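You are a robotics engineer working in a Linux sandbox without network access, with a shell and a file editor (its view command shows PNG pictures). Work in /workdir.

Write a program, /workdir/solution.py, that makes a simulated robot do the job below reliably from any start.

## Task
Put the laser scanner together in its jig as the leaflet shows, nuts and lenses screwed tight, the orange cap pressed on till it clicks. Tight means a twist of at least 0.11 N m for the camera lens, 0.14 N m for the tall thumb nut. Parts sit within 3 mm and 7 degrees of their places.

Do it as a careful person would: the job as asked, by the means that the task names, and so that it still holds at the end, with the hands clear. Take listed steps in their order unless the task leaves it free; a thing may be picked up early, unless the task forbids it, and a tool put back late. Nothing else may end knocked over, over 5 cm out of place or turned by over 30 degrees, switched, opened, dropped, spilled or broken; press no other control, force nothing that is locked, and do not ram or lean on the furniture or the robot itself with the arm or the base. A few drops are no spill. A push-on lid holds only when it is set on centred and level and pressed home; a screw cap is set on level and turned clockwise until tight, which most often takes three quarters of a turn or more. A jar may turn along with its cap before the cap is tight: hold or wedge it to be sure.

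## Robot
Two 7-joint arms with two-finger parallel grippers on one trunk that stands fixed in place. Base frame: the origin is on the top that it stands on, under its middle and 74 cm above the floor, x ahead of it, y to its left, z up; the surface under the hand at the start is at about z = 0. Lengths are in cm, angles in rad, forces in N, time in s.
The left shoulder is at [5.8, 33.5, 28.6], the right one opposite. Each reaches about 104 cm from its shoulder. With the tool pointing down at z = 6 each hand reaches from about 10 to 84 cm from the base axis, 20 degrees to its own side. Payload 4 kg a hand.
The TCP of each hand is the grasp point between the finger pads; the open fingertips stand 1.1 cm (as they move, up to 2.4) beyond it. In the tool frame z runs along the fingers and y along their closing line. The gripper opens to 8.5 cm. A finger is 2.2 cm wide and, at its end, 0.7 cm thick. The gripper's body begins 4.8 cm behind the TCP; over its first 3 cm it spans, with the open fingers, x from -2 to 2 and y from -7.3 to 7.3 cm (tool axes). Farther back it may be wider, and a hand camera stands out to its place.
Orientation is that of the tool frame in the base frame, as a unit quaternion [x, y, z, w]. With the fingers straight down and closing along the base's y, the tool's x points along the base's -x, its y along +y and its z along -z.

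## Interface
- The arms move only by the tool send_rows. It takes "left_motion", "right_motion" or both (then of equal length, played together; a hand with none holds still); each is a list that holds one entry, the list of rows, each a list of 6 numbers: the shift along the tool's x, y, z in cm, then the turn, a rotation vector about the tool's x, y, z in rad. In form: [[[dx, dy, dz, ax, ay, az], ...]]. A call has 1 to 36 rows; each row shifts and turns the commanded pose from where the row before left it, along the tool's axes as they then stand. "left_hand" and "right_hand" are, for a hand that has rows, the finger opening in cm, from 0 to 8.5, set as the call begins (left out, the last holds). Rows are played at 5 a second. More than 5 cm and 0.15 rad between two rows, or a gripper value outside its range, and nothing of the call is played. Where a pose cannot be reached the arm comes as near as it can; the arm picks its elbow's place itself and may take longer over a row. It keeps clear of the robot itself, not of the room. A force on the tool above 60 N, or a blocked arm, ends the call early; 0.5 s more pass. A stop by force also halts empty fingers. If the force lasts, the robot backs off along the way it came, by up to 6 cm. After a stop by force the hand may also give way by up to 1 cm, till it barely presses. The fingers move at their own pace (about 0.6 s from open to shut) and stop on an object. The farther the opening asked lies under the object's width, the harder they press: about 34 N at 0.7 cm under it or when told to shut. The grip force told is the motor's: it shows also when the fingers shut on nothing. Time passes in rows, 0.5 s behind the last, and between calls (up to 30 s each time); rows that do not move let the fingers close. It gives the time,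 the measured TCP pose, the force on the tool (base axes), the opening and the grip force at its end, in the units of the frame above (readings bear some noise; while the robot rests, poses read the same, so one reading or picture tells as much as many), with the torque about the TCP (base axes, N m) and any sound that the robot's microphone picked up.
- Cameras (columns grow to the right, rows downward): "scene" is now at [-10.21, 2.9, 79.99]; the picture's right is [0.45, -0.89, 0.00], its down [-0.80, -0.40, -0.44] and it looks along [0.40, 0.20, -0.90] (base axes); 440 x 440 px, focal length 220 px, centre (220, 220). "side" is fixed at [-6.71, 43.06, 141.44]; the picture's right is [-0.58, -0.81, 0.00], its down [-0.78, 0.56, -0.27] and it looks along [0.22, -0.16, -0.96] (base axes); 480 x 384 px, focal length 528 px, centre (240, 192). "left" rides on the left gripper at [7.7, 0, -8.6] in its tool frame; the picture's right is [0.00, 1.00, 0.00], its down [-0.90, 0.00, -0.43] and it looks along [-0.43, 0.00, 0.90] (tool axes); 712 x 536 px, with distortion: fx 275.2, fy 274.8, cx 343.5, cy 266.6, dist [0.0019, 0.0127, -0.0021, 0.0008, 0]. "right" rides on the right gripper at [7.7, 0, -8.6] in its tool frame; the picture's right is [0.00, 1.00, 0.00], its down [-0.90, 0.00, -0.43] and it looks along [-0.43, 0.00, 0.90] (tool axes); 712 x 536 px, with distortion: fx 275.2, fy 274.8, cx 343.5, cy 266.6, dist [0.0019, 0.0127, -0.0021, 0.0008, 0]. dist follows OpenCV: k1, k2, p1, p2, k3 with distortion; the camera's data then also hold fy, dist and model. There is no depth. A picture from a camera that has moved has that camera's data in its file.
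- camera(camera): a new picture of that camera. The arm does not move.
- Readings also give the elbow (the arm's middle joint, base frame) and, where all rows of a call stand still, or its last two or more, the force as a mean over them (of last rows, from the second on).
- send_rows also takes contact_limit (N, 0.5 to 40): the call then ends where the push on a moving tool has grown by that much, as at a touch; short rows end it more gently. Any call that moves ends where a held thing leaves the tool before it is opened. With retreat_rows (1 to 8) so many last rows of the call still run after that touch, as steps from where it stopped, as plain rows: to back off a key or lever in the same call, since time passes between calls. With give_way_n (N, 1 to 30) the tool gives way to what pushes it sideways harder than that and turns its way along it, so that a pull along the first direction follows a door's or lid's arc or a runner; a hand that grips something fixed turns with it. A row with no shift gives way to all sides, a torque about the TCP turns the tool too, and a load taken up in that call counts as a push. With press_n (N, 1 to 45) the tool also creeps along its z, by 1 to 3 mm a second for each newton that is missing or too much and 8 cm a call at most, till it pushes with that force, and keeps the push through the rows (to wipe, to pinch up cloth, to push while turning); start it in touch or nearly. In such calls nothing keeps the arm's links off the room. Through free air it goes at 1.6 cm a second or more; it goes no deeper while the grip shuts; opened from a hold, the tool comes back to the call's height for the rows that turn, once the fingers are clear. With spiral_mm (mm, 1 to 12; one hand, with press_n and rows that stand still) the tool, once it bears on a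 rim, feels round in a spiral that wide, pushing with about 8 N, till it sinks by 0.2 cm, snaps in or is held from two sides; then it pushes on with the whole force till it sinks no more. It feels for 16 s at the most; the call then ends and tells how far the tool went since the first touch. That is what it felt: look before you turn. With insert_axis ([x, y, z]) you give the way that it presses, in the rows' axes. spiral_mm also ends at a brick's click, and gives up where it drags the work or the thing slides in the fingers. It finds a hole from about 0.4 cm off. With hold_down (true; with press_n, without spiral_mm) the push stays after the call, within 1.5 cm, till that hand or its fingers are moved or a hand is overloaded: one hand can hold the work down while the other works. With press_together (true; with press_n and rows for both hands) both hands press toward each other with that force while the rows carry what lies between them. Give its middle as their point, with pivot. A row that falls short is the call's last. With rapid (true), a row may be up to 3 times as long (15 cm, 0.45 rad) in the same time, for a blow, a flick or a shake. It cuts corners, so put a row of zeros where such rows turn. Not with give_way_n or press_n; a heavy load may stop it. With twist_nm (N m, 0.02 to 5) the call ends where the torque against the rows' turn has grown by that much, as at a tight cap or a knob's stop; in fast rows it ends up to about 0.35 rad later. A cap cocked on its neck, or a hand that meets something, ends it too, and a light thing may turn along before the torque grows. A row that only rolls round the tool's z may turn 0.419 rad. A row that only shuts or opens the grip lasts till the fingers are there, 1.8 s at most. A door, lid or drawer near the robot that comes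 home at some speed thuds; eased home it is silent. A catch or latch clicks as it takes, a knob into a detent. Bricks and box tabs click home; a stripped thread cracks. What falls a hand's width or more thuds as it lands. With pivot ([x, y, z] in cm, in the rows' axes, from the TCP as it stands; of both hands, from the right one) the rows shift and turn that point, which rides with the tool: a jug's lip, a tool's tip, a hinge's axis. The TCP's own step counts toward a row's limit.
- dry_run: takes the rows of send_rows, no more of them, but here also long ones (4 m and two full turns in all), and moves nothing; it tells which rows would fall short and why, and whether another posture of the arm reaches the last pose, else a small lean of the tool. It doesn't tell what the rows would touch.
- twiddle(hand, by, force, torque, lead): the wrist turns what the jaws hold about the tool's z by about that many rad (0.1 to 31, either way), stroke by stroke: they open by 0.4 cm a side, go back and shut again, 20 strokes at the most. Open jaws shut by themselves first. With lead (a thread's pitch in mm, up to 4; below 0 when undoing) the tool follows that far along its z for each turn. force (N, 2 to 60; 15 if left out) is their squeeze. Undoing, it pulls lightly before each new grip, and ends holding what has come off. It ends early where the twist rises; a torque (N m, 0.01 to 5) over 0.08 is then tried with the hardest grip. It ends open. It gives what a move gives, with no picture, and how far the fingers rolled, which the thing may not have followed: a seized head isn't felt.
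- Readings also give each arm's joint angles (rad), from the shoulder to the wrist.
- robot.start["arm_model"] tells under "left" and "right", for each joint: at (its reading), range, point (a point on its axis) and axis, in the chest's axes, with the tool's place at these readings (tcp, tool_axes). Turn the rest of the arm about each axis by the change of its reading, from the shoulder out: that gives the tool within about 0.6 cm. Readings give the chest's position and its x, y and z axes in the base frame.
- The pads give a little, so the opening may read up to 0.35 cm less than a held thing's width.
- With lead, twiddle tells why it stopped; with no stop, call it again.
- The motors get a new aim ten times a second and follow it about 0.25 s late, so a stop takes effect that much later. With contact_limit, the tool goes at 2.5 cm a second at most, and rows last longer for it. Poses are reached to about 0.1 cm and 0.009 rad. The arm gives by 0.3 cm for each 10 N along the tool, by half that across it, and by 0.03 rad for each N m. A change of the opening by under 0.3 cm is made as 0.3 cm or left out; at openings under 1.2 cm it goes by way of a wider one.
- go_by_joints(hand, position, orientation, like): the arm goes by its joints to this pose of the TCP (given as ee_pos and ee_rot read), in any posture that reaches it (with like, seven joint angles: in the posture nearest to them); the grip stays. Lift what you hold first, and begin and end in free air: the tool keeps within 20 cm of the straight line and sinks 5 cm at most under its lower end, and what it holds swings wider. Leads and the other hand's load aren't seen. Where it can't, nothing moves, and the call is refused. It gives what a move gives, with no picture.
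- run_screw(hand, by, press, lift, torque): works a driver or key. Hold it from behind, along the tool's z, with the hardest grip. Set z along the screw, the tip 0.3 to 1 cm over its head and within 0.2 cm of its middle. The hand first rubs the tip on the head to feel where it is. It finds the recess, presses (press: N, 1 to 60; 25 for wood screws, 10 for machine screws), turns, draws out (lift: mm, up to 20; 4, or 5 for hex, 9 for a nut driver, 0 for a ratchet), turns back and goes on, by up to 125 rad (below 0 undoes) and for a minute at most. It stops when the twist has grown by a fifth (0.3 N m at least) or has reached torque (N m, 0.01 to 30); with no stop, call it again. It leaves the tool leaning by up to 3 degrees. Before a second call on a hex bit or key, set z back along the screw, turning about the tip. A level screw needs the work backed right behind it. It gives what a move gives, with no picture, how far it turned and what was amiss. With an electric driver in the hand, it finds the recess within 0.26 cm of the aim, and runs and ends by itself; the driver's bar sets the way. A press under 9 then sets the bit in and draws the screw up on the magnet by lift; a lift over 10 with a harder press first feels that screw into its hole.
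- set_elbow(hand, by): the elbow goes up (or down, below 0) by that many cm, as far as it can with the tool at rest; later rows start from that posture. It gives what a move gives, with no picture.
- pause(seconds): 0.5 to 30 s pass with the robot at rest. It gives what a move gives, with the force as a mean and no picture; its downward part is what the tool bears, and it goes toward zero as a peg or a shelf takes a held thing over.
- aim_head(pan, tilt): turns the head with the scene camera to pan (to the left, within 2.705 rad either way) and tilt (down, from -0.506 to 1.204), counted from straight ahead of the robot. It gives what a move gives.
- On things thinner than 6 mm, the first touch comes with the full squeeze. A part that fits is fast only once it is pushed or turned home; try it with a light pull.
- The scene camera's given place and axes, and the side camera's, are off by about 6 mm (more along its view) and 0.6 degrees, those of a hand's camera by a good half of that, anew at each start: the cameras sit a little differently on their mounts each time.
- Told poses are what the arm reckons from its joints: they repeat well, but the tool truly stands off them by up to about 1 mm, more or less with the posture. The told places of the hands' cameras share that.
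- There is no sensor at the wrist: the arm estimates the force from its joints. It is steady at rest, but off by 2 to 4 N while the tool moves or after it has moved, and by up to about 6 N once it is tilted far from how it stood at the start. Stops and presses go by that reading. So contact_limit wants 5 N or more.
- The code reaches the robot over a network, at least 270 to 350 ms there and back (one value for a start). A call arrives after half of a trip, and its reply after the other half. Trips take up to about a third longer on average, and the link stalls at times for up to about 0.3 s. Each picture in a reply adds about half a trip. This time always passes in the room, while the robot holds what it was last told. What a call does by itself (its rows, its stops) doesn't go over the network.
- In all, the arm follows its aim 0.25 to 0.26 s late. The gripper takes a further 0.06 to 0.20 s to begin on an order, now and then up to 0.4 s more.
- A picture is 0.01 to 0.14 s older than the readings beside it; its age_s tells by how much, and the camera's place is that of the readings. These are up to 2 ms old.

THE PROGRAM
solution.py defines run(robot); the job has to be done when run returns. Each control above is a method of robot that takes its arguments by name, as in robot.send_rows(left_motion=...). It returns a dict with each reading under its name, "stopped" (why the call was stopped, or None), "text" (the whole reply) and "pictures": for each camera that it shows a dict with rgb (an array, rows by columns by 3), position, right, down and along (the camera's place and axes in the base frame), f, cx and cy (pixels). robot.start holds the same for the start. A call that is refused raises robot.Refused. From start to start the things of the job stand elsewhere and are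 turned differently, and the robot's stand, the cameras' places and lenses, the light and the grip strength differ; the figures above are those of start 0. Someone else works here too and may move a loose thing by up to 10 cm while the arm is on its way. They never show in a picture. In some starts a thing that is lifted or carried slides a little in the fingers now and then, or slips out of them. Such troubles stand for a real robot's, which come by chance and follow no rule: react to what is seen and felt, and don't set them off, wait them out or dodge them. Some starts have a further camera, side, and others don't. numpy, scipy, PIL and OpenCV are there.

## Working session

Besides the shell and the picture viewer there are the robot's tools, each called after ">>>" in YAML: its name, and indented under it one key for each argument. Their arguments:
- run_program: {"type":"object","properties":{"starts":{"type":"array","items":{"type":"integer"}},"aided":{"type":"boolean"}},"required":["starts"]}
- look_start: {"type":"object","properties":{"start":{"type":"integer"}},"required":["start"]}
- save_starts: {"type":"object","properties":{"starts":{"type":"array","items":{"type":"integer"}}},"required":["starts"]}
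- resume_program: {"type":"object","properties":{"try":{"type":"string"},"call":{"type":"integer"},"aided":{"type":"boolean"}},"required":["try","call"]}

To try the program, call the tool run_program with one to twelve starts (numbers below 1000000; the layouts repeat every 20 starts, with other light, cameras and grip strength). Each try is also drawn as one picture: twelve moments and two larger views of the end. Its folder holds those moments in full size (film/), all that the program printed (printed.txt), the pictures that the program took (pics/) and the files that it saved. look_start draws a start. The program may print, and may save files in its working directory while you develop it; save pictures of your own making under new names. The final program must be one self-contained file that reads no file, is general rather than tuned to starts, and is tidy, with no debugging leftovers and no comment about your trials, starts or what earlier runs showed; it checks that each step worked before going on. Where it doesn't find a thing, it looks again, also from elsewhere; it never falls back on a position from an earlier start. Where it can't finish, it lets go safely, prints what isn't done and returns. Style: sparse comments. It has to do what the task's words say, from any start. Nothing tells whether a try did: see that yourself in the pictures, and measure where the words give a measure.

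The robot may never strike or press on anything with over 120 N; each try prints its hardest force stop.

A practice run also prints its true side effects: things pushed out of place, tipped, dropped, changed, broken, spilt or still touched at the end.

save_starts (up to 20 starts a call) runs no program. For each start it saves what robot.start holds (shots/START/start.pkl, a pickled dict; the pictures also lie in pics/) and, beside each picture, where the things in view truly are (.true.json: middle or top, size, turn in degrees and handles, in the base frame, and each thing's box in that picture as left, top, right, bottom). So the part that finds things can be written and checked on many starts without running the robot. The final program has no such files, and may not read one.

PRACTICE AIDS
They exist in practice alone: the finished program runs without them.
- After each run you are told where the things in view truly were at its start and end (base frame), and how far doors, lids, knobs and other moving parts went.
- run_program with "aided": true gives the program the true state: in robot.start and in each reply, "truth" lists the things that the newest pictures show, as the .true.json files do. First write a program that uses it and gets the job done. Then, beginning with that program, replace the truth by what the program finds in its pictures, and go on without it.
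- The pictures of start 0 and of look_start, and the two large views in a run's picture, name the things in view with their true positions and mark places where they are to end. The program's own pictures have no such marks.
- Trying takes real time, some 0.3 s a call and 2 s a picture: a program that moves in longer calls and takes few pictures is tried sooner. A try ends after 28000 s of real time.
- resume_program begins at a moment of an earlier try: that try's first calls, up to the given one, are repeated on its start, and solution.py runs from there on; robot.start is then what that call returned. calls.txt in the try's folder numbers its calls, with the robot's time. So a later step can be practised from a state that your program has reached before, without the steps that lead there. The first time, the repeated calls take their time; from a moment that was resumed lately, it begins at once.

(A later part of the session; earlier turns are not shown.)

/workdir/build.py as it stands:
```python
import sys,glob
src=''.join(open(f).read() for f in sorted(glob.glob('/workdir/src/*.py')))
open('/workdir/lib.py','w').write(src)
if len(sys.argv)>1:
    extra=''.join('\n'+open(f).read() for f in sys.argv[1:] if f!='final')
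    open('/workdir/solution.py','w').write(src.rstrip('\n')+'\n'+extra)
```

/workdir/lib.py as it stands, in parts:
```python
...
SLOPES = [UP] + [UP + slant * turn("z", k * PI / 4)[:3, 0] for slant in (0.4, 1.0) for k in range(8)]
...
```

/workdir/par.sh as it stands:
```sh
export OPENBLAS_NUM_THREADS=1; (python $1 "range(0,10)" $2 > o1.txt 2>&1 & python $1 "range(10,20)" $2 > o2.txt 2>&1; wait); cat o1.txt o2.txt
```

```bash
cd /workdir && cat src/c_shapes.py src/d_parts.py | head -280; sed -n 280,350p src/e_vision.py
```

```text
# ---------------------------------------------------------------- shapes

def box(colour, size_x, size_y, z0, z1, x=0.0, y=0.0, wall=0.0, corner=0.0):
    """An upright prism on a rounded rectangle; with a wall it is a frame or tube."""
    return colour, (x, y, (z0 + z1) / 2, size_x / 2, size_y / 2, (z1 - z0) / 2, corner, wall)


def rod(colour, diameter, z0, z1, x=0.0, y=0.0, wall=0.0):
    return box(colour, diameter, diameter, z0, z1, x, y, wall, diameter / 2)


def spot(colour, diameter, z, x=0.0, y=0.0):
    return rod(colour, diameter, z - 0.01, z + 0.01, x, y)


def outline(hx, hy, corner, spacing):
    """Points, outward normals and lengths along a rounded rectangle."""
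    points, normals, lengths = [], [], []
    for k, (a, b) in enumerate([(hx, hy), (hy, hx)] * 2):
        R = turn("z", k * PI / 2)[:2, :2]
        for size, curved in ((2 * (b - corner), False), (corner * PI / 2, True)):
            if size < 0.01:
                continue
            n = int(size / spacing + 0.37) + 1
            s = (np.arange(n) + 0.5) / n
            out = np.c_[np.cos(s * curved * PI / 2), np.sin(s * curved * PI / 2)]
            at = [a - corner, b - corner] + corner * out if curved else np.c_[a + 0 * s, size * (s - 0.5)]
            points.append(at @ R.T), normals.append(out @ R.T), lengths.append(np.full(n, size / n))
    return np.concatenate(points), np.concatenate(normals), np.concatenate(lengths)


def column(xy, z):
    return np.c_[xy, np.broadcast_to(z, len(xy))]


def sphere(n):
    z = 1 - (2 * np.arange(n) + 1) / n
    angle = np.arange(n) * 2.39996
    return np.c_[np.sqrt(1 - z * z) * np.cos(angle), np.sqrt(1 - z * z) * np.sin(angle), z]


class Shape:
    """A union of prisms, given from its foot up. Its origin is at half its height."""

    def __init__(self, height, prisms, spacing=0.25):
        self.height, self.spacing = height, spacing
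        self.colours = [colour for colour, _ in prisms]
        self.prisms = np.array([numbers for _, numbers in prisms]) - np.eye(8)[2] * height / 2
        self.low = (self.prisms[:, :3] - self.prisms[:, 3:6]).min(0)
        self.high = (self.prisms[:, :3] + self.prisms[:, 3:6]).max(0)
        self.radius = norm(np.maximum(self.high, -self.low))
        self.rims, self.barrels = self._edges()

    def distance(self, points):
        P = self.prisms.astype(np.float32)
        x, y, z = (np.abs(np.float32(points[..., None, k]) - P[:, k]) - P[:, 3 + k] for k in range(3))
        x, y = x + P[:, 6], y + P[:, 6]
        side = np.hypot(np.maximum(x, 0), np.maximum(y, 0)) + np.minimum(np.maximum(x, y), 0) - P[:, 6]
        side = np.where(P[:, 7] > 0, np.abs(side + P[:, 7] / 2) - P[:, 7] / 2, side)
        return (np.hypot(np.maximum(side, 0), np.maximum(z, 0)) + np.minimum(np.maximum(side, z), 0)).min(-1)

    def blocks(self, points, directions):
        """Whether rays from these points run into the shape."""
        along, hit = np.full(points.shape[:-1], 0.06), False
        for k in range(14):
            distance = self.distance(points + along[..., None] * directions)
            hit = hit | (distance < -0.008)
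            along = along + np.maximum(distance + 0.03, 0.04 + 0.025 * k)
        return hit

    def _walls(self, spacing):
        for index, (x, y, z, hx, hy, hz, corner, wall) in enumerate(self.prisms):
            for inset in {0.0, wall}:
                size = hx - inset, hy - inset, max(corner - inset, 0)
                yield index, np.array([x, y]), z, hz, size, -1 if inset else 1, outline(*size, spacing)

    def _edges(self):
        """Points with tangents on the fixed edges, and the round walls whose edges depend on the view."""
        rims, barrels = [], []
        for _, middle, z, hz, (hx, hy, corner), sign, (at, out, _) in self._walls(self.spacing):
            for level in (z + hz, z - hz) if hz > 0.02 else (z,):
                rims.append(np.c_[column(middle + at, level), column(out[:, ::-1] * [-1, 1], 0)])
            n = int(2 * hz / self.spacing + 0.37)
            for level in z + hz * ((2 * np.arange(n) + 1) / max(n, 1) - 1):
                if corner == 0:
                    corners = middle + np.transpose(grid([-hx, hx], [-hy, hy]))
                    rims.append(np.c_[column(corners, level), np.tile(UP, (4, 1))])
                elif corner > hx - 0.01 and sign > 0:
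                    barrels.append([*middle, level, hx])
        rims = np.concatenate(rims)
        return rims[self.distance(rims[:, :3]) > -0.02], np.array(barrels).reshape(-1, 4)

    def edges(self, eye):
        """Edge points and tangents for an eye in the shape's frame, hidden ones included."""
        towards = eye[:2] - self.barrels[:, :2]
        angle = np.arctan2(towards[:, 1], towards[:, 0])
        spread = np.arccos(np.minimum(self.barrels[:, 3] / norm(towards), 1))
        found = [self.rims]
        for a in (angle + spread, angle - spread):
            at = self.barrels[:, :3] + self.barrels[:, 3:] * np.c_[np.cos(a), np.sin(a), 0 * a]
            found.append(np.c_[at, np.tile(UP, (len(a), 1))])
        return np.concatenate(found)

    def surface(self, spacing):
        """Rows of point, normal, area and prism number that cover the outside."""
        rows = []
        for index, middle, z, hz, (hx, hy, corner), sign, (at, out, lengths) in self._walls(spacing):
            n = int(2 * hz / spacing) + 1
            for level in z + hz * ((2 * np.arange(n) + 1) / n - 1) if hz > 0.02 else ():
                rows.append(np.c_[column(middle + at, level), column(sign * out, 0), column(lengths * 2 * hz / n, index)])
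            if sign > 0:
                depth = self.prisms[index, 7] or min(hx, hy)
                n = int(depth / spacing) + 1
                for inset in (np.arange(n) + 0.5) * depth / n:
                    at, out, lengths = outline(hx - inset, hy - inset, max(corner - inset, 0), spacing)
                    for up in (1, -1):
                        rows.append(np.c_[column(middle + at, z + up * hz), column(0 * out, up), column(lengths * depth / n, index)])
        rows = np.concatenate(rows)
        return rows[self.distance(rows[:, :3] + 0.005 * rows[:, 3:6]) > 0]


def fingertip(width):
    """How far the fingertips stand beyond the TCP."""
    return np.interp(width, [0, 1.5, 3, 4.5, 5.85, 7.2, 8.5], [2.4, 2.42, 2.36, 2.19, 1.92, 1.56, 1.09])


def gripper_pieces(width):
    """The gripper as convex slabs in the tool frame: (x from, x to, outline in y and z)."""
    h, t = width / 2, fingertip(width)
    knuckle = np.interp(width, [0, 3, 8.5], [-6.0, -6.6, -8.5])
    finger = [(-1.1, 1.1, [(h, t), (h + 0.72, t), (h + 0.72, t - 3.8), (h, t - 3.8)]),
              (-0.8, 0.8, [(h + 0.7, t - 0.7), (h + 1.35, t - 0.8), (h + 1.45, t - 3.8), (h + 0.7, t - 3.8)]),
              (-1.4, 1.4, [(h + 0.1, t - 3.75), (h + 3.1, t - 3.9), (6.9, knuckle), (3, -9), (1, -6)]),
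              (-1.95, 1.95, [(h + 0.1, t - 4.2), (h + 1.2, t - 3.8), (h + 1.5, t - 4.8), (2, -8), (0.7, -7)])]
    mirrored = [(a, b, [(-y, z) for y, z in corners]) for a, b, corners in finger]
    body = [(-1.95, 1.95, 3.8, -4.7, -10), (-3.8, 3.8, 3.8, -9.4, -20), (-5.6, -3.2, 1.6, -7.8, -11.8),
            (6.4, 9.8, 1.7, -8.0, -11.8), (3.5, 8.1, 4.6, -13.6, -16)]
    return finger + mirrored + [(a, b, [(y, z0), (y, z1), (-y, z1), (-y, z0)]) for a, b, y, z0, z1 in body]




# ---------------------------------------------------------------- the things

BOTH = (1, -1)
PLATE = 1.38
CAMERA_X, STUD_X, CARD_Y, BATTERY_Y = 7.2, 3.1, 1.84, -1.88

# Red and blue less green in percent, the slant of their scatter, its length and width; log brightness, its scatter.
COLOURS = {
    "mat": (-8.9, -2.0, 0.34, 0.8, 0.3, 6.18, 0.2), "dim mat": (-12.5, -2.8, 0.25, 3.0, 0.7, 5.5, 0.45),
    "white": (-0.9, 0.4, 0.11, 0.5, 0.3, 6.47, 0.24),
    "grey": (-1.5, 2.0, 2.81, 0.6, 0.5, 6.28, 0.2), "steel": (-1.8, 1.4, 0.28, 1.6, 0.6, 6.2, 0.33),
    "case": (-2.4, 1.9, 2.73, 0.9, 0.5, 5.93, 0.34), "shade": (-3.9, 3.4, 2.97, 2.6, 1.9, 5.07, 0.51),
    "black": (-2.1, 2.4, 0.15, 2.5, 1.4, 5.3, 0.45), "hole": (-3.4, 1.9, 0.14, 2.6, 2.2, 4.3, 0.42),
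    "navy": (-3.4, 12.3, 1.82, 5.5, 0.8, 5.48, 0.31), "yellow": (6.1, -23.6, 1.76, 6.3, 0.8, 6.21, 0.25),
    "card": (-19.9, -10.6, 0.53, 9.2, 1.4, 5.24, 0.5), "green": (-29.9, -17.4, 0.54, 8.8, 1.2, 5.5, 0.44),
    "teal": (-23.4, 1.4, 3.13, 6.4, 0.7, 5.85, 0.42), "brass": (4.8, -18.2, 1.72, 7.9, 3.5, 5.74, 0.43),
    "orange": (20.3, -12.2, 2.33, 8.0, 1.8, 5.98, 0.3), "violet": (0.0, 29.5, 2.0, 8.5, 2.3, 5.93, 0.2),
    "red": (35.2, -1.1, 3.09, 11.0, 0.9, 5.68, 0.25), "blue": (-9.4, 18.2, 2.13, 6.4, 1.1, 5.99, 0.36)}
# The same on upright faces, which take their light from the mat.
TINTED = {"steel": (-8.1, -0.45, 0.22, 3.2, 0.5, 5.8, 0.2), "black": (-7.3, 3.5, 0.6, 6.7, 1.9, 4.6, 0.36),
          "navy": (-21.0, 6.3, 1.7, 4.0, 3.2, 5.0, 0.25), "violet": (-5.3, 25.0, 2.3, 10.7, 2.9, 5.4, 0.25)}
MAT_RGB = np.array([125, 170, 160])

SHAPES = {
    "jig": Shape(2.4, [
        box("grey", 25, 11, 0, PLATE, corner=0.6), box("yellow", 0.73, 4.6, PLATE, 2.37, 10.49),
        *[box("yellow", 0.73, 1.4, PLATE, 2.37, -10.49, 1.6 * b) for b in BOTH],
        *[box("yellow", 3, 0.75, PLATE, 2.37, 7.5 * a, 3.375 * b) for a in BOTH for b in BOTH]], 0.3),
    "optics board": Shape(2.0, [
        box("white", 24, 26, 0, 0.8, corner=0.6), rod("white", 2.76, 0.8, 2.0, 0, 9, 0.4),
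        *[rod("white", 2.55, 0.8, 1.46, 7.5 * a, -8.5, 0.4) for a in BOTH]], 0.35),
    "casing board": Shape(1.6, [
        box("white", 24, 26, 0, 0.8, corner=0.6), box("white", 8, 2, 0.8, 1.6, -6, -10, 0.4),
        box("white", 8.6, 1.3, 0.8, 1.6, 5.5, -10, 0.4), *[box("white", 0.8, 5.4, 0.8, 1.6, x, 8.4) for x in (-7, 8)]], 0.35),
    "shell": Shape(5.0, [
        box("case", 20, 5.8, 0, 1.33, wall=0.3), box("shade", 19.8, 5.6, 0.03, 0.3), box("brass", 1.4, 1.1, 0.3, 1.0, -10.7),
        rod("shade", 2.4, 0.3, 1.3, wall=0.26), box("green", 8.35, 1.03, 0.3, 1.18, 0, CARD_Y, 0.28),
        box("teal", 7.58, 1.6, 0.3, 1.11, 0, BATTERY_Y, 0.27),
        *[box("shade", 3.72, 3.72, 0.3, 1.25, CAMERA_X * a, 0, 0.3) for a in BOTH],
        *[rod("brass", 1.0, 0.3, 2.88, STUD_X * a) for a in BOTH], *[rod("steel", 0.6, 2.88, 5.0, STUD_X * a) for a in BOTH]]),
    "cover": Shape(2.2, [
        box("case", 20, 5.8, 0, 2.2), spot("hole", 1.25, 2.2),
        *[spot("hole", size, 2.2, x * a) for size, x in ((2.36, CAMERA_X), (0.6, STUD_X)) for a in BOTH]]),
    "card": Shape(2.5, [box("card", 7.6, 0.3, 0, 2.5),
                        *[box("black", size, 0.32, 1.2, 2.05, x) for size, x in ((1.15, -2.2), (1.75, 0), (1.15, 2.2))]], 0.2),
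    "battery": Shape(2.5, [box("teal", 7, 1, 0, 2.5)], 0.2),
    "laser": Shape(4.2, [rod("red", 1.8, 0, 2.55), rod("brass", 1.22, 2.55, 4.2)], 0.17),
    "camera": Shape(4.2, [box("steel", 3, 3, 0, 2.55), rod("black", 2.3, 2.55, 4.2, wall=0.33)], 0.17),
    "nut": Shape(2.3, [rod("steel", 1.3, 0, 1.15), rod("steel", 2.2, 1.15, 2.3), spot("black", 0.6, 0), spot("black", 0.6, 2.3)], 0.15),
    "ring": Shape(0.9, [rod("blue", 4.2, 0, 0.9, wall=0.86)], 0.17),
    "cap": Shape(1.4, [rod("orange", 2.1, 0, 1.4), spot("violet", 1.12, 1.4)], 0.15),
    "lens": Shape(3.3, [rod("steel", 1.5, 0, 0.82), rod("black", 2.8, 0.82, 3.3), spot("navy", 2.05, 3.3)], 0.17),
}

PADS = Shape(0, [box("grey", 0.012, 0.55, -2.58, 0.81, 1.1, 4.675 * b) for b in BOTH], 0.3)
NOTCH = np.array([(-10.49, y, z) for y in (-0.5, -0.25, 0, 0.25, 0.5) for z in (0.7, 1.0)])
HOLDERS = {"card": shift(5.5, -10, 1.25), "battery": shift(-6, -10, 1.25)}
EYES = sphere(120)
FACES = np.array([np.eye(4), turn("x", PI), *[turn("x", PI / 2) @ turn("z", k * PI / 2) for k in range(4)]])


def draw(weights, n):
    """Evenly spread picks in proportion to the weights."""
    total = np.cumsum(weights)
    return np.searchsorted(total, (np.arange(n) + 0.5) / n * total[-1])


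class Kind:
    """A shape with its turns that look alike (spin 0: round) and the odds of resting on each face."""

    def __init__(self, name, spin, faces=(1, 0, 0, 0, 0, 0), leans=0.6):
        self.name, self.spin, self.faces, self.leans = name, spin, np.array(faces) / sum(faces), leans
        self.shape = shape = SHAPES[name]
        self.alikes = turn("z", np.linspace(0, 2 * PI, spin or 1, endpoint=False))
        if name == "battery":
            self.alikes = np.r_[self.alikes, self.alikes @ FACES[1]]
        self.skin = skin = shape.surface(0.15)
        self.hull = skin[draw(skin[:, 6] * (1 + 3 * (skin[:, 5] < 0)), int(100 + 30 * shape.radius)), :3]
        self.paint = colour = np.array([list(COLOURS).index(c) for c in shape.colours])[skin[:, 7].astype(int)]
        area = skin[:, 6] * ((skin[:, 5] > -1) | (self.faces[0] < 1))
        chosen = draw(area / np.sqrt(np.bincount(colour, area)[colour]), 360)
        points, self.colour, normals = skin[chosen, :3], colour[chosen], skin[chosen, 3:6]
        if not leans:
            halo = column(outline(*shape.high[:2] + 0.8, 0, 0.7)[0], shape.low[2])
            points, normals = np.r_[points, halo], np.r_[normals, np.tile(UP, (len(halo), 1))]
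            self.colour = np.r_[self.colour, np.zeros(len(halo), int)]
        self.points = np.float32(points)
        self.weights = np.float32([~shape.blocks(points + 0.02 * normals, eye) * np.maximum(normals @ eye, 0) for eye in EYES])
        self.weights /= self.weights.sum(1)[EYES[:, 2] > 0].mean()

    def gap(self, A, B):
        """Distance and angle between poses, where turns that look alike count for nothing."""
        if not self.spin:
            return gap(A, B)[0], np.arccos(np.clip(np.sum(A[..., :3, 2] * B[..., :3, 2], -1), -1, 1))
        return gap(A, B)[0], np.min([gap(A, B @ S)[1] for S in self.alikes], 0)

    def odds(self, T):
        """A discount on lying upside down, for kinds that hardly ever do."""
        return 0.7 if T[2, 2] < -0.7 and not self.faces[1] and len(self.alikes) <= max(self.spin, 1) else 1.0

    def levelled(self, T):
        """Poses turned the short way onto their nearest face."""
        R = T[:, :3, :3]
        up = R[:, 2]
        face = np.eye(3)[np.abs(up).argmax(1)] * np.sign(up)
        if not self.spin:
            face = np.where(np.abs(up[:, 2:]) > 0.7, UP * np.sign(up), unit(up * [1, 1, 0]))
        axis = np.cross(face, up)
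        return pose(R @ rotation(unit(axis) * np.arcsin(np.minimum(norm(axis), 1))[:, None]), T[:, :3, 3])

    def orientations(self, n):
        lean = RNG.uniform(0, self.leans, n) * (RNG.random(n) < 0.4)
        yaws = turn("z", RNG.uniform(0, 2 * PI, (2, n)))
        return yaws[0] @ turn("x", lean) @ yaws[1] @ FACES[RNG.choice(6, n, p=self.faces)]


TUMBLES = (10, 3, 2, 2, 2, 2)
KINDS = {kind.name: kind for kind in [
    Kind("jig", 1, leans=0), Kind("optics board", 1, leans=0), Kind("casing board", 1, leans=0),
    Kind("shell", 1, leans=0.5), Kind("cover", 2, leans=0.3), Kind("card", 2, (3, 0, 1, 0, 1, 0)),
    Kind("battery", 2, (4, 0, 4, 1, 0, 0)), Kind("laser", 0, TUMBLES), Kind("ring", 0), Kind("cap", 0, TUMBLES),
    Kind("lens", 0, TUMBLES), Kind("camera", 4, TUMBLES), Kind("nut", 0, TUMBLES)]}


class Thing:
    def __init__(self, kind, T, merit=1.0):
        self.kind, self.T, self.merit = kind, T, merit

    @property
    def place(self):
        return self.T[:3, 3]


class Relief:
    """The heights of things over the table."""
    CELL, CORNER, SIZE = 0.2, np.array([-15.0, -90.0]), (520, 1000)

    def __init__(self, things):
    light = np.log(9 + lookup(np.float32(view.rgb[..., 1]), uv[..., 0], uv[..., 1])).reshape(-1, 2, 4, 5)
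    inside = light[:, :, 1:3, 1:]
    steps = [inside[:, :, 0] - light[:, :, 0, 1:], inside[:, :, 1] - light[:, :, 3, 1:], inside[..., 0] - light[:, :, 1:3, 0]]
    return shifts[sum(np.minimum(step.mean(-1), 0.5 + step.mean(-1) / 5).min(1) for step in steps).argmax()]


def calibrate(jig, views, mounts):
    """Fit the jig and the hand cameras' mounts together, to the jig's edges and those of the open pads."""
    sigma = np.array([0.5, 0.5, 0.05] + [0.3, 0.3, 0.4, 0.006, 0.006, 0.006] * len(mounts))
    columns, spent = {id(mount): slice(3 + 6 * i, 9 + 6 * i) for i, mount in enumerate(mounts)}, 0 * sigma
    for mount in mounts:
        offsets = [pad_offset(view) for view in views if view.mount is mount][:3]
        spent[columns[id(mount)]][:3] = offset = np.median(offsets or [np.zeros(3)], 0)
        mount[:3, 3] += offset
    unmasked = list(map(copy.copy, views))
    for view in unmasked:
        view.clear = np.ones_like(view.clear)

    def seen(x):
        T = jig.T @ flat(x[:, 0], x[:, 1], 0, x[:, 2])
        tools = [inv(nudge(view.mount, x[:, columns[id(view.mount)]])) for view in views]
        return [tool @ inv(view.carrier) @ T for tool, view in zip(tools, views)] + tools

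    for reach in (0.8, 0.5, 0.3, 0.12, 0.08):
        matches = [EdgeMatch(view, jig.kind.shape, jig.T, reach) for view in views]
        matches += [EdgeMatch(view, PADS, view.carrier, 0.03) for view in unmasked]
        step = solve_edges(matches, seen, sigma, spent, reach)
        jig.T, spent = jig.T @ flat(step[0], step[1], 0, step[2]), spent + step
        for mount in mounts:
            mount[:] = nudge(mount, step[columns[id(mount)]])


class Judge:
    """Rates poses of a kind by the colours and edges in some views.

    What is known lays claim to the pixels, with the weight contest. A thing sought in allowed places has to rest on it.
    """

    def __init__(self, kind, views, known=(), contest=1.0, allowed=None):
        self.kind, self.views, self.known = kind, views, known
        self.allowed = allowed or (lambda places: places[:, 2] < np.inf)
        self.relief = Relief(known if kind.leans and allowed else [])
        self.evidence = [Evidence(view, kind, known, self.allowed, contest) for view in views]
        self.leeway = 1.6 * (kind.leans and not any("board" in thing.kind.name for thing in known)) if allowed else np.inf

    def score(self, T, every=1):
        bare = self.relief.over(spread(T, self.kind.points[::every]), 0.2) > -0.1
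        total, sight = sum(evidence.score(T, every, bare) for evidence in self.evidence)
        hull = spread(T, self.kind.hull)
        amiss = np.maximum(-self.relief.over(hull, -0.4).min(-1), self.relief.over(hull, 0.2).min(-1) - self.leeway)
        return total / (sight + 1) - 0.4 * np.maximum(amiss - 0.2, 0) - 10 * ~self.allowed(T[:, :3, 3])

    def fit(self, T, *how):
        """The thing at the best pose near T, with its merit."""
        motion, (borne, length) = refine([Thing(self.kind, T)], self.views, self.known, *how)
        T = motion @ T
        colour = max(self.score(T[None])[0], 0)
        return Thing(self.kind, T, colour ** 0.4 * borne / length * (length / 100) ** 0.15 * self.kind.odds(T))


def climb(judge, T, reaches, places, turns):
    """Shake poses about, keeping those whose colours fit best."""
    kind, scores = judge.kind, judge.score(T, 4)
    levers = np.array([norm(np.delete(kind.hull, k, 1)).max() for k in range(3)])
    for stage, reach in enumerate(reaches):
        T = distinct(kind, T, scores, places * max(4 - stage // 2, 1), turns + 3)
        steps = RNG.normal(size=(min(1800 // len(T), 50), len(T), 6)) * reach * np.r_[1, 1, 0.4, 1 / levers]
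        steps *= (RNG.random(steps.shape) < 0.6) * [1, 1, 1, kind.leans > 0, kind.leans > 0, 1]
        steps[0] = 0
        steps[..., 3:] = (T[:, :3, :3] @ steps[..., 3:, None])[..., 0]
        tries = nudge(np.tile(T, (len(steps), 1, 1)), steps.reshape(-1, 6))
```

```bash
cd /workdir && bash par.sh mock.py 2>&1 | tail -30 | cut -c1-220
```

```text
  nut      tilt 180 at [39.72 -0.71  1.16] left w2.2 play 1.4 cost 7.3 lean 30 -> table [38.36  1.5   2.25] lean 60 tilt 90 t841 cpu11
  nut      tilt 90 at [39.45  2.61  1.08] left w2.2 play 1.4 cost 6.5 lean 30 -> table [41.95  0.19  2.25] lean 60 tilt 0 t886 cpu12
  lens     tilt 90 at [ 51.06 -27.53   1.4 ] left w2.8 play 1.4 cost 3.3 lean 15 -> table [40.57 -0.59  2.97] lean 15 tilt 90 t1617 cpu15
  lens     tilt 90 at [40.58 -0.59  1.4 ] left w2.8 play 1.4 cost 3.6 lean 30 -> table [40.52 -1.45  2.94] lean 60 tilt 0 t1652 cpu16
  end t1960 calls 436 pics 126 cpu 17
layout 15
  sweep 9 t68 park [14. 64. 22.] [ 14. -68.  22.]
  laser    tilt 90 at [ 52.38 -16.25   0.9 ] left w1.8 play 1.4 cost 4.1 lean 8 -> table [42.11  9.41  3.03] lean 8 tilt 90 t253 cpu5
  laser    tilt 90 at [42.44  8.06  0.9 ] left w1.8 play 1.4 cost 3.7 lean 38 -> table [43.08  7.4   2.77] lean 52 tilt 0 t290 cpu7
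  nut      tilt 78 at [ 53.59 -19.68   0.92] right w2.2 play 1.4 cost 3.7 lean 18 -> table [44.61  5.92  2.69] lean 60 tilt 0 t837 cpu12
  end t1875 calls 398 pics 118 cpu 16
layout 16
  sweep 9 t70 park [14. 60. 22.] [ 14. -68.  22.]
  battery  tilt 90 at [15.16 45.98  0.5 ] left w7.0 play 1.4 cost 5.3 lean 22 -> table [34.41 63.47  2.35] lean 22 tilt 90 t235 cpu4
  battery  tilt 90 at [34.55 63.5   0.5 ] left w7.0 play 1.4 cost 4.5 lean 30 -> table [36.32 62.57  2.21] lean 60 tilt 0 t266 cpu5
  cap      tilt 87 at [16.9  -8.92  0.93] left w2.1 play 1.4 cost 3.9 lean 18 -> table [24.59  3.07  3.04] lean 15 tilt 90 t1236 cpu12
  cap      tilt 90 at [24.63  3.05  1.05] right w2.1 play 1.4 cost 4.9 lean 30 -> table [22.31  4.46  2.34] lean 60 tilt 0 t1287 cpu13
  end t1906 calls 411 pics 122 cpu 14
layout 17
  sweep 9 t69 park [14. 56. 22.] [ 14. -68.  22.]
  lens     tilt 89 at [ 53.72 -21.7    1.24] left w2.8 play 1.4 cost 3.7 lean 9 -> table [36.12 -3.43  3.01] lean 8 tilt 90 t1480 cpu12
  lens     tilt 90 at [36.11 -3.24  1.4 ] left w2.8 play 1.4 cost 2.9 lean 30 -> table [38.98 -2.95  2.94] lean 60 tilt 0 t1517 cpu12
  end t1816 calls 373 pics 114 cpu 13
layout 18
  sweep 9 t71 park [14. 56. 22.] [ 14. -68.  22.]
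  end t1786 calls 355 pics 106 cpu 10
layout 19
  sweep 9 t68 park [14. 56. 22.] [ 14. -68.  22.]
  nut      tilt 92 at [ 17.77 -21.44   1.07] left w2.2 play 1.4 cost 3.8 lean 47 -> table [27.9  11.67  2.98] lean 45 tilt 0 t781 cpu8
  end t1767 calls 359 pics 110 cpu 11
```

```bash
cd /workdir && grep -c "end t" o1.txt o2.txt; grep -i -E "error|setback|not done|Traceback" o1.txt o2.txt | head; python build.py final && wc solution.py && python -m pyflakes solution.py 2>&1 | head
```

```text
o1.txt:10
o2.txt:10
 1908 12639 99743 solution.py
python3.13: No module named pyflakes
```

>>> run_program:
  starts: [1000,1001,1002,1003,1004,1005,1006,1007,1008,1009]
  aided: false

```text
start 1000: the program ran to its end; ended at 2029 s after 686 calls; force stops 0; side effects: none; picture: runs/019_start1000/film.png
truly, at the start (base frame, cm): assembly jig middle [33.2, 23.1, 1.2], turned -22.0 degrees; back shell middle [43.0, 59.4, 4.1], turned -81.0 degrees; flat battery middle [25.1, 64.9, 2.1], turned 103.0 degrees; circuit card middle [25.6, 50.8, 2.1], turned -81.0 degrees; front cover middle [33.6, 57.7, 1.9], turned -81.0 degrees; laser module middle [30.7, 12.5, 0.9], turned -2.0 degrees; camera module middle [47.2, 9.3, 2.9], turned -153.0 degrees; lamp ring middle [50.0, -9.9, 1.1], turned -108.0 degrees; camera module middle [31.9, -17.4, 1.5], turned -66.0 degrees; lamp ring middle [24.6, -15.0, 1.0], turned -168.0 degrees; camera lens middle [25.0, 9.1, 2.5], turned -143.0 degrees; tall thumb nut middle [17.7, -3.9, 1.2], turned -13.0 degrees; camera lens middle [40.0, 9.2, 2.5], turned 2.0 degrees; tall thumb nut middle [41.6, -1.2, 2.0], turned -176.0 degrees; laser window cap middle [32.6, -8.3, 1.5], turned -23.0 degrees; optics parts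 board middle [36.4, -2.0, 1.0], turned -90.0 degrees
truly, at the end (base frame, cm): assembly jig middle [33.2, 23.1, 1.2], turned -22.0 degrees; back shell middle [32.5, 23.4, 4.0], turned -22.0 degrees; flat battery middle [32.5, 21.4, 3.2], turned -22.0 degrees; front cover middle [33.3, 23.1, 4.0], turned 158.0 degrees; laser module middle [33.2, 23.1, 4.0], turned 119.0 degrees; camera module middle [39.9, 20.4, 4.0], turned -111.0 degrees; lamp ring middle [26.5, 25.8, 5.6], turned -5.0 degrees; camera module middle [26.5, 25.8, 4.0], turned -21.0 degrees; lamp ring middle [39.9, 20.4, 5.6], turned -61.0 degrees; camera lens middle [39.9, 20.4, 7.1], turned -177.0 degrees; tall thumb nut middle [36.0, 21.9, 6.2], turned -103.0 degrees; camera lens middle [26.5, 25.8, 7.1], turned -3.0 degrees; tall thumb nut middle [30.3, 24.3, 6.2], turned 173.0 degrees; laser window cap middle [33.2, 23.1, 5.9], turned -76.0 degrees; casing parts board middle [34.6, 57.9, 0.8], turned -81.0 degrees

start 1001: the program ran to its end; ended at 1707 s after 537 calls; force stops 0; side effects: none; picture: runs/019_start1001/film.png
truly, at the start (base frame, cm): assembly jig middle [24.9, 24.4, 1.2], turned 6.0 degrees; back shell middle [36.0, 58.1, 4.0], turned -98.0 degrees; flat battery middle [11.7, 57.1, 0.5], turned -93.0 degrees; circuit card middle [16.4, 48.5, 2.1], turned -90.0 degrees; front cover middle [25.4, 54.0, 1.9], turned -90.0 degrees; laser module middle [28.2, 3.2, 2.9], turned -75.0 degrees; camera module middle [38.1, 6.4, 2.9], turned 161.0 degrees; lamp ring middle [13.8, 10.6, 1.0], turned 11.0 degrees; camera module middle [37.4, -15.6, 2.5], turned -115.0 degrees; lamp ring middle [29.9, -14.9, 1.0], turned -23.0 degrees; camera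 lens middle [19.7, 9.8, 2.5], turned -111.0 degrees; tall thumb nut middle [22.0, 2.8, 2.0], turned -79.0 degrees; camera lens middle [14.5, -1.1, 2.5], turned -135.0 degrees; tall thumb nut middle [20.0, -9.0, 2.0], turned 162.0 degrees; laser window cap middle [28.8, -4.1, 1.5], turned 125.0 degrees; laser scanner leaflet middle [52.6, 25.8, 13.3], turned -89.0 degrees
truly, at the end (base frame, cm): assembly jig middle [24.9, 24.4, 1.2], turned 6.0 degrees; back shell middle [24.2, 24.3, 4.0], turned 6.0 degrees; flat battery middle [25.1, 22.6, 3.2], turned 6.0 degrees; circuit card middle [24.7, 26.3, 3.2], turned -174.0 degrees; front cover middle [24.9, 24.4, 4.0], turned -174.0 degrees; laser module middle [24.9, 24.4, 4.0], turned -116.0 degrees; camera module middle [32.0, 25.2, 4.0], turned 7.0 degrees; lamp ring middle [17.7, 23.7, 5.6], turned -83.0 degrees; camera module middle [17.7, 23.6, 4.0], turned -173.0 degrees; lamp ring middle [32.0, 25.2, 5.6], turned 37.0 degrees; camera lens middle [32.0, 25.2, 7.1], turned -104.0 degrees; tall thumb nut middle [28.0, 24.7, 6.2], turned -112.0 degrees; camera lens middle [17.7, 23.6, 7.1], turned -151.0 degrees; tall thumb nut middle [21.8, 24.1, 6.2], turned 150.0 degrees; laser window cap middle [24.9, 24.4, 5.9], turned 111.0 degrees; casing parts board middle [26.4, 54.0, 0.8], turned -90.0 degrees

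start 1002: the program ran to its end; ended at 2595 s after 908 calls; force stops 0; side effects: none; picture: runs/019_start1002/film.png
truly, at the start (base frame, cm): assembly jig middle [28.1, 23.5, 1.2], turned -178.0 degrees; back shell middle [37.3, 48.8, 4.1], turned 85.0 degrees; flat battery middle [16.2, 49.1, 0.5], turned 83.0 degrees; circuit card middle [20.1, 43.5, 2.1], turned -96.0 degrees; front cover middle [29.1, 50.9, 1.9], turned 91.0 degrees; laser module middle [16.3, -8.4, 0.9], turned 91.0 degrees; camera module middle [45.4, -3.9, 2.6], turned 117.0 degrees; lamp ring middle [42.1, 6.0, 1.0], turned 176.0 degrees; camera module middle [33.4, -16.8, 2.9], turned 22.0 degrees; lamp ring middle [34.7, -5.4, 1.3], turned -1.0 degrees; camera lens middle [29.1, -10.7, 2.5], turned 176.0 degrees; tall thumb nut middle [28.5, -16.6, 2.0], turned -66.0 degrees; camera lens middle [34.6, 1.6, 2.5], turned 100.0 degrees; tall thumb nut middle [24.3, -4.3, 2.0], turned -85.0 degrees; laser window cap middle [20.1, -3.5, 1.5], turned 110.0 degrees; optics parts board middle [31.4, -7.0, 1.0], turned -90.0 degrees
truly, at the end (base frame, cm): assembly jig middle [28.1, 23.5, 1.2], turned -178.0 degrees; back shell middle [28.8, 23.5, 4.0], turned -179.0 degrees; flat battery middle [28.0, 25.3, 3.2], turned 1.0 degrees; circuit card middle [28.1, 21.7, 3.2], turned 1.0 degrees; front cover middle [28.1, 23.6, 4.0], turned 1.0 degrees; laser module middle [28.1, 23.5, 4.0], turned 22.0 degrees; camera module middle [20.9, 23.4, 4.0], turned -88.0 degrees; lamp ring middle [35.3, 23.7, 5.6], turned -121.0 degrees; camera module middle [35.3, 23.7, 4.0], turned 92.0 degrees; lamp ring middle [20.9, 23.4, 5.6], turned -5.0 degrees; camera lens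 middle [35.3, 23.7, 7.1], turned -116.0 degrees; tall thumb nut middle [31.2, 23.6, 6.2], turned -51.0 degrees; camera lens middle [20.9, 23.4, 7.1], turned 96.0 degrees; tall thumb nut middle [25.0, 23.4, 6.2], turned -104.0 degrees; laser window cap middle [28.1, 23.5, 5.9], turned 87.0 degrees; casing parts board middle [30.6, 47.9, 0.8], turned -96.0 degrees

start 1003: the program ran to its end; ended at 2025 s after 632 calls; force stops 0; side effects: none; picture: runs/019_start1003/film.png
truly, at the start (base frame, cm): assembly jig middle [29.9, 6.3, 1.2], turned -75.0 degrees; back shell middle [43.7, 41.6, 3.9], turned -102.0 degrees; flat battery middle [26.2, 46.6, 2.1], turned -99.0 degrees; circuit card middle [24.4, 35.3, 2.1], turned -99.0 degrees; front cover middle [31.7, 44.3, 1.9], turned 78.0 degrees; laser module middle [35.7, -28.3, 2.9], turned -79.0 degrees; camera module middle [47.7, -18.6, 2.9], turned 94.0 degrees; lamp ring middle [34.2, -17.0, 1.3], turned -107.0 degrees; camera module middle [50.8, -33.5, 2.5], turned -114.0 degrees; lamp ring middle [37.3, -34.5, 1.1], turned 92.0 degrees; camera lens middle [34.6, -23.1, 2.5], turned -174.0 degrees; tall thumb nut middle [40.7, -15.5, 2.0], turned 65.0 degrees; camera lens middle [21.1, -37.3, 1.4], turned 144.0 degrees; tall thumb nut middle [48.1, -25.0, 2.0], turned -138.0 degrees; laser window cap middle [25.8, -23.4, 1.5], turned 14.0 degrees; laser scanner leaflet middle [63.0, 1.6, 13.3], turned -90.0 degrees
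truly, at the end (base frame, cm): assembly jig middle [29.9, 6.3, 1.2], turned -75.0 degrees; back shell middle [29.7, 7.0, 4.0], turned -75.0 degrees; flat battery middle [28.1, 5.9, 3.2], turned 105.0 degrees; circuit card middle [31.7, 6.8, 3.2], turned -75.0 degrees; front cover middle [29.9, 6.3, 4.0], turned -75.0 degrees; laser module middle [29.9, 6.3, 4.0], turned -93.0 degrees; camera module middle [31.7, -0.6, 4.0], turned -166.0 degrees; lamp ring middle [31.7, -0.6, 5.6], turned -93.0 degrees; camera module middle [28.0, 13.3, 4.0], turned 16.0 degrees; lamp ring middle [28.0, 13.3, 5.6], turned -105.0 degrees; camera lens middle [31.7, -0.6, 7.1], turned -150.0 degrees; tall thumb nut middle [29.1, 9.3, 6.2], turned 155.0 degrees; camera lens middle [28.0, 13.3, 7.1], turned 17.0 degrees; tall thumb nut middle [30.7, 3.3, 6.2], turned -93.0 degrees; laser window cap middle [29.9, 6.3, 5.9], turned -4.0 degrees; casing parts board middle [35.1, 39.1, 0.8], turned -99.0 degrees

start 1004: the program ran to its end; ended at 1803 s after 574 calls; force stops 0; side effects: none; picture: runs/019_start1004/film.png
truly, at the start (base frame, cm): assembly jig middle [30.9, 21.0, 1.2], turned -90.0 degrees; back shell middle [40.3, 56.3, 4.0], turned -104.0 degrees; flat battery middle [21.5, 60.6, 2.1], turned -98.0 degrees; circuit card middle [20.0, 49.2, 2.1], turned -98.0 degrees; front cover middle [27.1, 58.5, 1.9], turned 79.0 degrees; laser module middle [23.2, -10.6, 2.9], turned 42.0 degrees; camera module middle [37.4, 4.2, 2.9], turned -15.0 degrees; lamp ring middle [33.4, -19.7, 1.1], turned -91.0 degrees; camera module middle [46.0, -17.8, 2.4], turned 93.0 degrees; lamp ring middle [17.4, -5.3, 1.0], turned -175.0 degrees; camera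 lens middle [32.7, -10.8, 2.5], turned 133.0 degrees; tall thumb nut middle [23.2, 5.9, 1.2], turned -10.0 degrees; camera lens middle [28.0, -22.6, 1.4], turned -2.0 degrees; tall thumb nut middle [38.4, -15.8, 2.0], turned 62.0 degrees; laser window cap middle [45.9, -9.6, 1.0], turned -81.0 degrees; casing parts board middle [30.6, 53.3, 0.8], turned -98.0 degrees
truly, at the end (base frame, cm): assembly jig middle [30.9, 21.0, 1.2], turned -90.0 degrees; back shell middle [30.9, 21.7, 4.0], turned -90.0 degrees; flat battery middle [29.0, 21.0, 3.2], turned 90.0 degrees; circuit card middle [32.8, 21.0, 3.2], turned -90.0 degrees; front cover middle [30.9, 21.0, 4.0], turned -91.0 degrees; laser module middle [30.9, 21.0, 4.0], turned 40.0 degrees; camera module middle [30.9, 13.8, 4.0], turned 0.0 degrees; lamp ring middle [31.0, 28.2, 5.6], turned -46.0 degrees; camera module middle [30.9, 28.2, 4.0], turned -180.0 degrees; lamp ring middle [30.9, 13.8, 5.6], turned 121.0 degrees; camera lens middle [30.9, 13.8, 7.1], turned 171.0 degrees; tall thumb nut middle [30.9, 17.9, 6.2], turned -93.0 degrees; camera lens middle [30.9, 28.2, 7.1], turned -35.0 degrees; tall thumb nut middle [30.9, 24.1, 6.2], turned 8.0 degrees; laser window cap middle [30.9, 21.0, 5.9], turned 88.0 degrees; casing parts board middle [30.6, 53.3, 0.8], turned -98.0 degrees

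start 1005: the program ran to its end; ended at 1756 s after 546 calls; force stops 0; side effects: none; picture: runs/019_start1005/film.png
truly, at the start (base frame, cm): assembly jig middle [35.5, 22.2, 1.2], turned -105.0 degrees; back shell middle [39.3, 52.3, 3.9], turned 98.0 degrees; flat battery middle [24.1, 59.8, 2.1], turned -71.0 degrees; circuit card middle [21.4, 43.5, 2.1], turned -90.0 degrees; front cover middle [30.4, 49.0, 1.9], turned -90.0 degrees; laser module middle [38.0, -18.8, 2.9], turned 32.0 degrees; camera module middle [27.7, -13.1, 2.9], turned 109.0 degrees; lamp ring middle [33.4, 0.5, 1.3], turned -90.0 degrees; camera module middle [45.4, -9.7, 2.6], turned 120.0 degrees; lamp ring middle [18.0, 0.2, 1.1], turned 29.0 degrees; camera lens middle [39.8, -0.8, 2.5], turned 30.0 degrees; tall thumb nut middle [21.2, -10.5, 2.0], turned 171.0 degrees; camera lens middle [45.5, -23.5, 1.4], turned -159.0 degrees; tall thumb nut middle [33.2, -17.8, 2.0], turned 47.0 degrees; laser window cap middle [27.9, 0.6, 1.5], turned -69.0 degrees; optics parts board middle [31.4, -7.0, 1.0], turned -90.0 degrees
truly, at the end (base frame, cm): assembly jig middle [35.5, 22.2, 1.2], turned -105.0 degrees; back shell middle [35.7, 22.9, 4.0], turned -106.0 degrees; flat battery middle [33.7, 22.7, 3.2], turned -106.0 degrees; circuit card middle [37.3, 21.7, 3.2], turned 75.0 degrees; front cover middle [35.5, 22.2, 4.0], turned -106.0 degrees; laser module middle [35.5, 22.2, 4.0], turned 71.0 degrees; camera module middle [33.6, 15.3, 4.0], turned 75.0 degrees; lamp ring middle [33.6, 15.3, 5.6], turned -73.0 degrees; camera module middle [37.4, 29.2, 4.0], turned -15.0 degrees; lamp ring middle [37.4, 29.2, 5.6], turned 129.0 degrees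; camera lens middle [33.6, 15.3, 7.1], turned 60.0 degrees; tall thumb nut middle [36.3, 25.2, 6.2], turned -178.0 degrees; camera lens middle [37.4, 29.2, 7.1], turned 98.0 degrees; tall thumb nut middle [34.7, 19.2, 6.2], turned -10.0 degrees; laser window cap middle [35.5, 22.2, 5.9], turned -132.0 degrees; casing parts board middle [31.4, 49.0, 0.8], turned -90.0 degrees

start 1006: the program ran to its end; ended at 1970 s after 661 calls; force stops 0; side effects: none; picture: runs/019_start1006/film.png
truly, at the start (base frame, cm): assembly jig middle [34.4, 2.6, 1.2], turned -24.0 degrees; back shell middle [47.1, 44.2, 3.9], turned 71.0 degrees; flat battery middle [20.2, 45.1, 0.5], turned -110.0 degrees; circuit card middle [23.3, 34.9, 2.1], turned -104.0 degrees; front cover middle [31.2, 38.3, 1.9], turned -90.0 degrees; laser module middle [45.2, -33.6, 2.9], turned -60.0 degrees; camera module middle [24.4, -27.9, 2.9], turned 146.0 degrees; lamp ring middle [38.4, -14.5, 1.3], turned -90.0 degrees; camera module middle [50.7, -30.8, 2.5], turned -75.0 degrees; lamp ring middle [34.7, -31.1, 1.3], turned 113.0 degrees; camera lens middle [18.8, -10.9, 1.4], turned 89.0 degrees; tall thumb nut middle [27.2, -40.9, 1.1], turned -141.0 degrees; camera lens middle [27.4, -19.1, 2.5], turned -39.0 degrees; tall thumb nut middle [34.3, -23.2, 2.0], turned 44.0 degrees; laser window cap middle [47.9, -21.1, 1.5], turned -168.0 degrees; optics parts board middle [36.4, -22.0, 1.0], turned -90.0 degrees
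truly, at the end (base frame, cm): assembly jig middle [34.4, 2.6, 1.2], turned -24.0 degrees; back shell middle [33.8, 2.9, 4.0], turned -24.0 degrees; flat battery middle [33.7, 0.9, 3.2], turned 156.0 degrees; circuit card middle [35.2, 4.3, 3.2], turned 156.0 degrees; front cover middle [34.4, 2.6, 4.0], turned 155.0 degrees; laser module middle [34.4, 2.6, 4.0], turned -43.0 degrees; camera module middle [40.9, -0.4, 4.0], turned 155.0 degrees; lamp ring middle [40.9, -0.4, 5.6], turned -87.0 degrees; camera module middle [27.8, 5.6, 4.0], turned 67.0 degrees; lamp ring middle [27.9, 5.6, 5.6], turned 95.0 degrees; camera lens middle [27.8, 5.6, 7.1], turned -25.0 degrees; tall thumb nut middle [31.6, 3.9, 6.2], turned 160.0 degrees; camera lens middle [40.9, -0.4, 7.1], turned -28.0 degrees; tall thumb nut middle [37.2, 1.3, 6.2], turned 8.0 degrees; laser window cap middle [34.4, 2.6, 5.9], turned -40.0 degrees; casing parts board middle [34.4, 38.0, 0.8], turned -104.0 degrees

start 1007: the program ran to its end; ended at 1186 s after 401 calls; force stops 0; side effects: none; picture: runs/019_start1007/film.png
truly, at the start (base frame, cm): assembly jig middle [23.4, 17.3, 1.2], turned -166.0 degrees; back shell middle [35.2, 59.8, 3.7], turned -70.0 degrees; flat battery middle [12.3, 59.3, 1.8], turned 32.0 degrees; circuit card middle [16.4, 43.5, 2.1], turned -90.0 degrees; front cover middle [23.7, 55.8, 1.9], turned 91.0 degrees; laser module middle [27.8, 1.3, 2.9], turned -8.0 degrees; camera module middle [14.9, -5.3, 2.9], turned -80.0 degrees; lamp ring middle [34.6, -1.2, 1.3], turned -114.0 degrees; camera module middle [41.0, -17.8, 2.5], turned 80.0 degrees; lamp ring middle [21.7, -19.3, 1.1], turned 44.0 degrees; camera lens middle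 [14.4, 3.9, 2.5], turned 154.0 degrees; tall thumb nut middle [31.1, 6.0, 1.2], turned -159.0 degrees; camera lens middle [22.5, -12.2, 2.5], turned 21.0 degrees; tall thumb nut middle [28.0, -5.4, 2.0], turned -129.0 degrees; laser window cap middle [14.4, -15.3, 1.5], turned -91.0 degrees; optics parts board middle [26.4, -7.0, 1.0], turned -90.0 degrees
truly, at the end (base frame, cm): assembly jig middle [23.4, 17.3, 1.2], turned -166.0 degrees; back shell middle [24.1, 17.5, 4.0], turned -167.0 degrees; flat battery middle [23.0, 19.1, 3.2], turned 14.0 degrees; circuit card middle [23.9, 15.5, 3.2], turned -166.0 degrees; front cover middle [23.4, 17.3, 4.0], turned 13.0 degrees; laser module middle [23.4, 17.3, 4.0], turned 68.0 degrees; camera module middle [16.4, 15.7, 4.0], turned -167.0 degrees; lamp ring middle [16.4, 15.7, 5.6], turned -134.0 degrees; camera module middle [30.4, 18.9, 4.0], turned 103.0 degrees; lamp ring middle [30.4, 18.9, 5.6], turned 90.0 degrees; camera lens middle [14.4, 3.9, 2.5], turned 154.0 degrees; tall thumb nut middle [20.4, 16.6, 6.2], turned -127.0 degrees; camera lens middle [22.5, -12.2, 2.5], turned 21.0 degrees; tall thumb nut middle [26.4, 18.0, 6.2], turned -115.0 degrees; laser window cap middle [14.4, -15.3, 1.5], turned -91.0 degrees; casing parts board middle [26.4, 49.0, 0.8], turned -90.0 degrees
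Not done: ring, cap, lens, lens; there is no place for the ring.

start 1008: the program ran to its end; ended at 1750 s after 575 calls; force stops 0; side effects: none; picture: runs/019_start1008/film.png
truly, at the start (base frame, cm): assembly jig middle [29.5, 25.8, 1.2], turned -109.0 degrees; back shell middle [47.8, 64.9, 3.8], turned 122.0 degrees; flat battery middle [25.4, 58.6, 2.1], turned -3.0 degrees; circuit card middle [24.7, 52.2, 2.1], turned -92.0 degrees; front cover middle [33.8, 57.4, 1.9], turned -92.0 degrees; laser module middle [39.7, -11.7, 2.9], turned -68.0 degrees; camera module middle [45.8, 9.0, 2.9], turned 47.0 degrees; lamp ring middle [36.5, 3.2, 1.3], turned 76.0 degrees; camera module middle [53.0, -0.3, 1.5], turned 9.0 degrees; lamp ring middle [39.6, -6.0, 1.3], turned -117.0 degrees; camera lens middle [32.8, -7.4, 2.5], turned 47.0 degrees; tall thumb nut middle [22.7, 1.6, 1.2], turned 141.0 degrees; camera lens middle [30.0, -18.7, 1.4], turned -177.0 degrees; tall thumb nut middle [24.9, -5.6, 2.0], turned 84.0 degrees; laser window cap middle [22.5, 8.7, 1.1], turned 17.0 degrees; optics parts board middle [36.4, -2.0, 1.0], turned -90.0 degrees
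truly, at the end (base frame, cm): assembly jig middle [29.5, 25.8, 1.2], turned -109.0 degrees; back shell middle [29.7, 26.5, 4.0], turned -109.0 degrees; flat battery middle [27.8, 26.5, 3.2], turned -109.0 degrees; circuit card middle [31.3, 25.3, 3.2], turned -109.0 degrees; front cover middle [29.5, 25.9, 4.0], turned -109.0 degrees; laser module middle [29.5, 25.9, 4.0], turned 14.0 degrees; camera module middle [27.2, 19.0, 4.0], turned 72.0 degrees; lamp ring middle [27.2, 19.0, 5.6], turned 60.0 degrees; camera module middle [31.8, 32.7, 4.0], turned -108.0 degrees; lamp ring middle [31.9, 32.7, 5.6], turned 178.0 degrees; camera lens middle [27.2, 19.0, 7.1], turned 52.0 degrees; tall thumb nut middle [28.5, 22.9, 6.2], turned 99.0 degrees; camera lens middle [31.8, 32.7, 7.1], turned 160.0 degrees; tall thumb nut middle [30.5, 28.8, 6.2], turned 122.0 degrees; laser window cap middle [29.5, 25.9, 5.9], turned -108.0 degrees; casing parts board middle [34.8, 57.4, 0.8], turned -92.0 degrees

start 1009: the program ran to its end; ended at 2042 s after 686 calls; force stops 0; side effects: none; picture: runs/019_start1009/film.png
truly, at the start (base frame, cm): assembly jig middle [32.7, 24.6, 1.2], turned -173.0 degrees; back shell middle [42.1, 59.9, 4.1], turned -81.0 degrees; flat battery middle [26.6, 65.8, 2.1], turned 43.0 degrees; circuit card middle [24.7, 51.4, 2.1], turned -81.0 degrees; front cover middle [34.7, 52.7, 1.9], turned -83.0 degrees; laser module middle [32.6, 3.9, 2.9], turned -132.0 degrees; camera module middle [27.2, 8.5, 2.9], turned 99.0 degrees; lamp ring middle [39.4, 8.7, 1.3], turned 26.0 degrees; camera module middle [47.9, -10.4, 2.9], turned 151.0 degrees; lamp ring middle [35.5, -9.4, 1.3], turned -123.0 degrees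; camera lens middle [28.7, -18.4, 1.4], turned 8.0 degrees; tall thumb nut middle [44.8, -3.9, 2.0], turned -63.0 degrees; camera lens middle [34.0, -1.4, 2.5], turned -53.0 degrees; tall thumb nut middle [41.8, -18.2, 1.2], turned -68.0 degrees; laser window cap middle [46.0, 4.0, 1.5], turned 53.0 degrees; optics parts board middle [36.4, -2.0, 1.0], turned -90.0 degrees
truly, at the end (base frame, cm): assembly jig middle [32.7, 24.6, 1.2], turned -173.0 degrees; back shell middle [33.4, 24.7, 4.0], turned -173.0 degrees; flat battery middle [32.5, 26.5, 3.2], turned 7.0 degrees; circuit card middle [32.9, 22.8, 3.2], turned -173.0 degrees; front cover middle [32.7, 24.6, 4.0], turned -174.0 degrees; laser module middle [32.7, 24.6, 4.0], turned -71.0 degrees; camera module middle [25.6, 23.8, 4.0], turned 8.0 degrees; lamp ring middle [25.6, 23.8, 5.6], turned -48.0 degrees; camera module middle [39.9, 25.5, 4.0], turned -173.0 degrees; lamp ring middle [39.9, 25.5, 5.6], turned -149.0 degrees; camera lens middle [39.9, 25.5, 7.1], turned -66.0 degrees; tall thumb nut middle [35.8, 25.0, 6.2], turned -144.0 degrees; camera lens middle [25.6, 23.8, 7.1], turned -33.0 degrees; tall thumb nut middle [29.6, 24.3, 6.2], turned 89.0 degrees; laser window cap middle [32.7, 24.6, 5.9], turned -3.0 degrees; casing parts board middle [33.7, 58.4, 0.8], turned -81.0 degrees
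```

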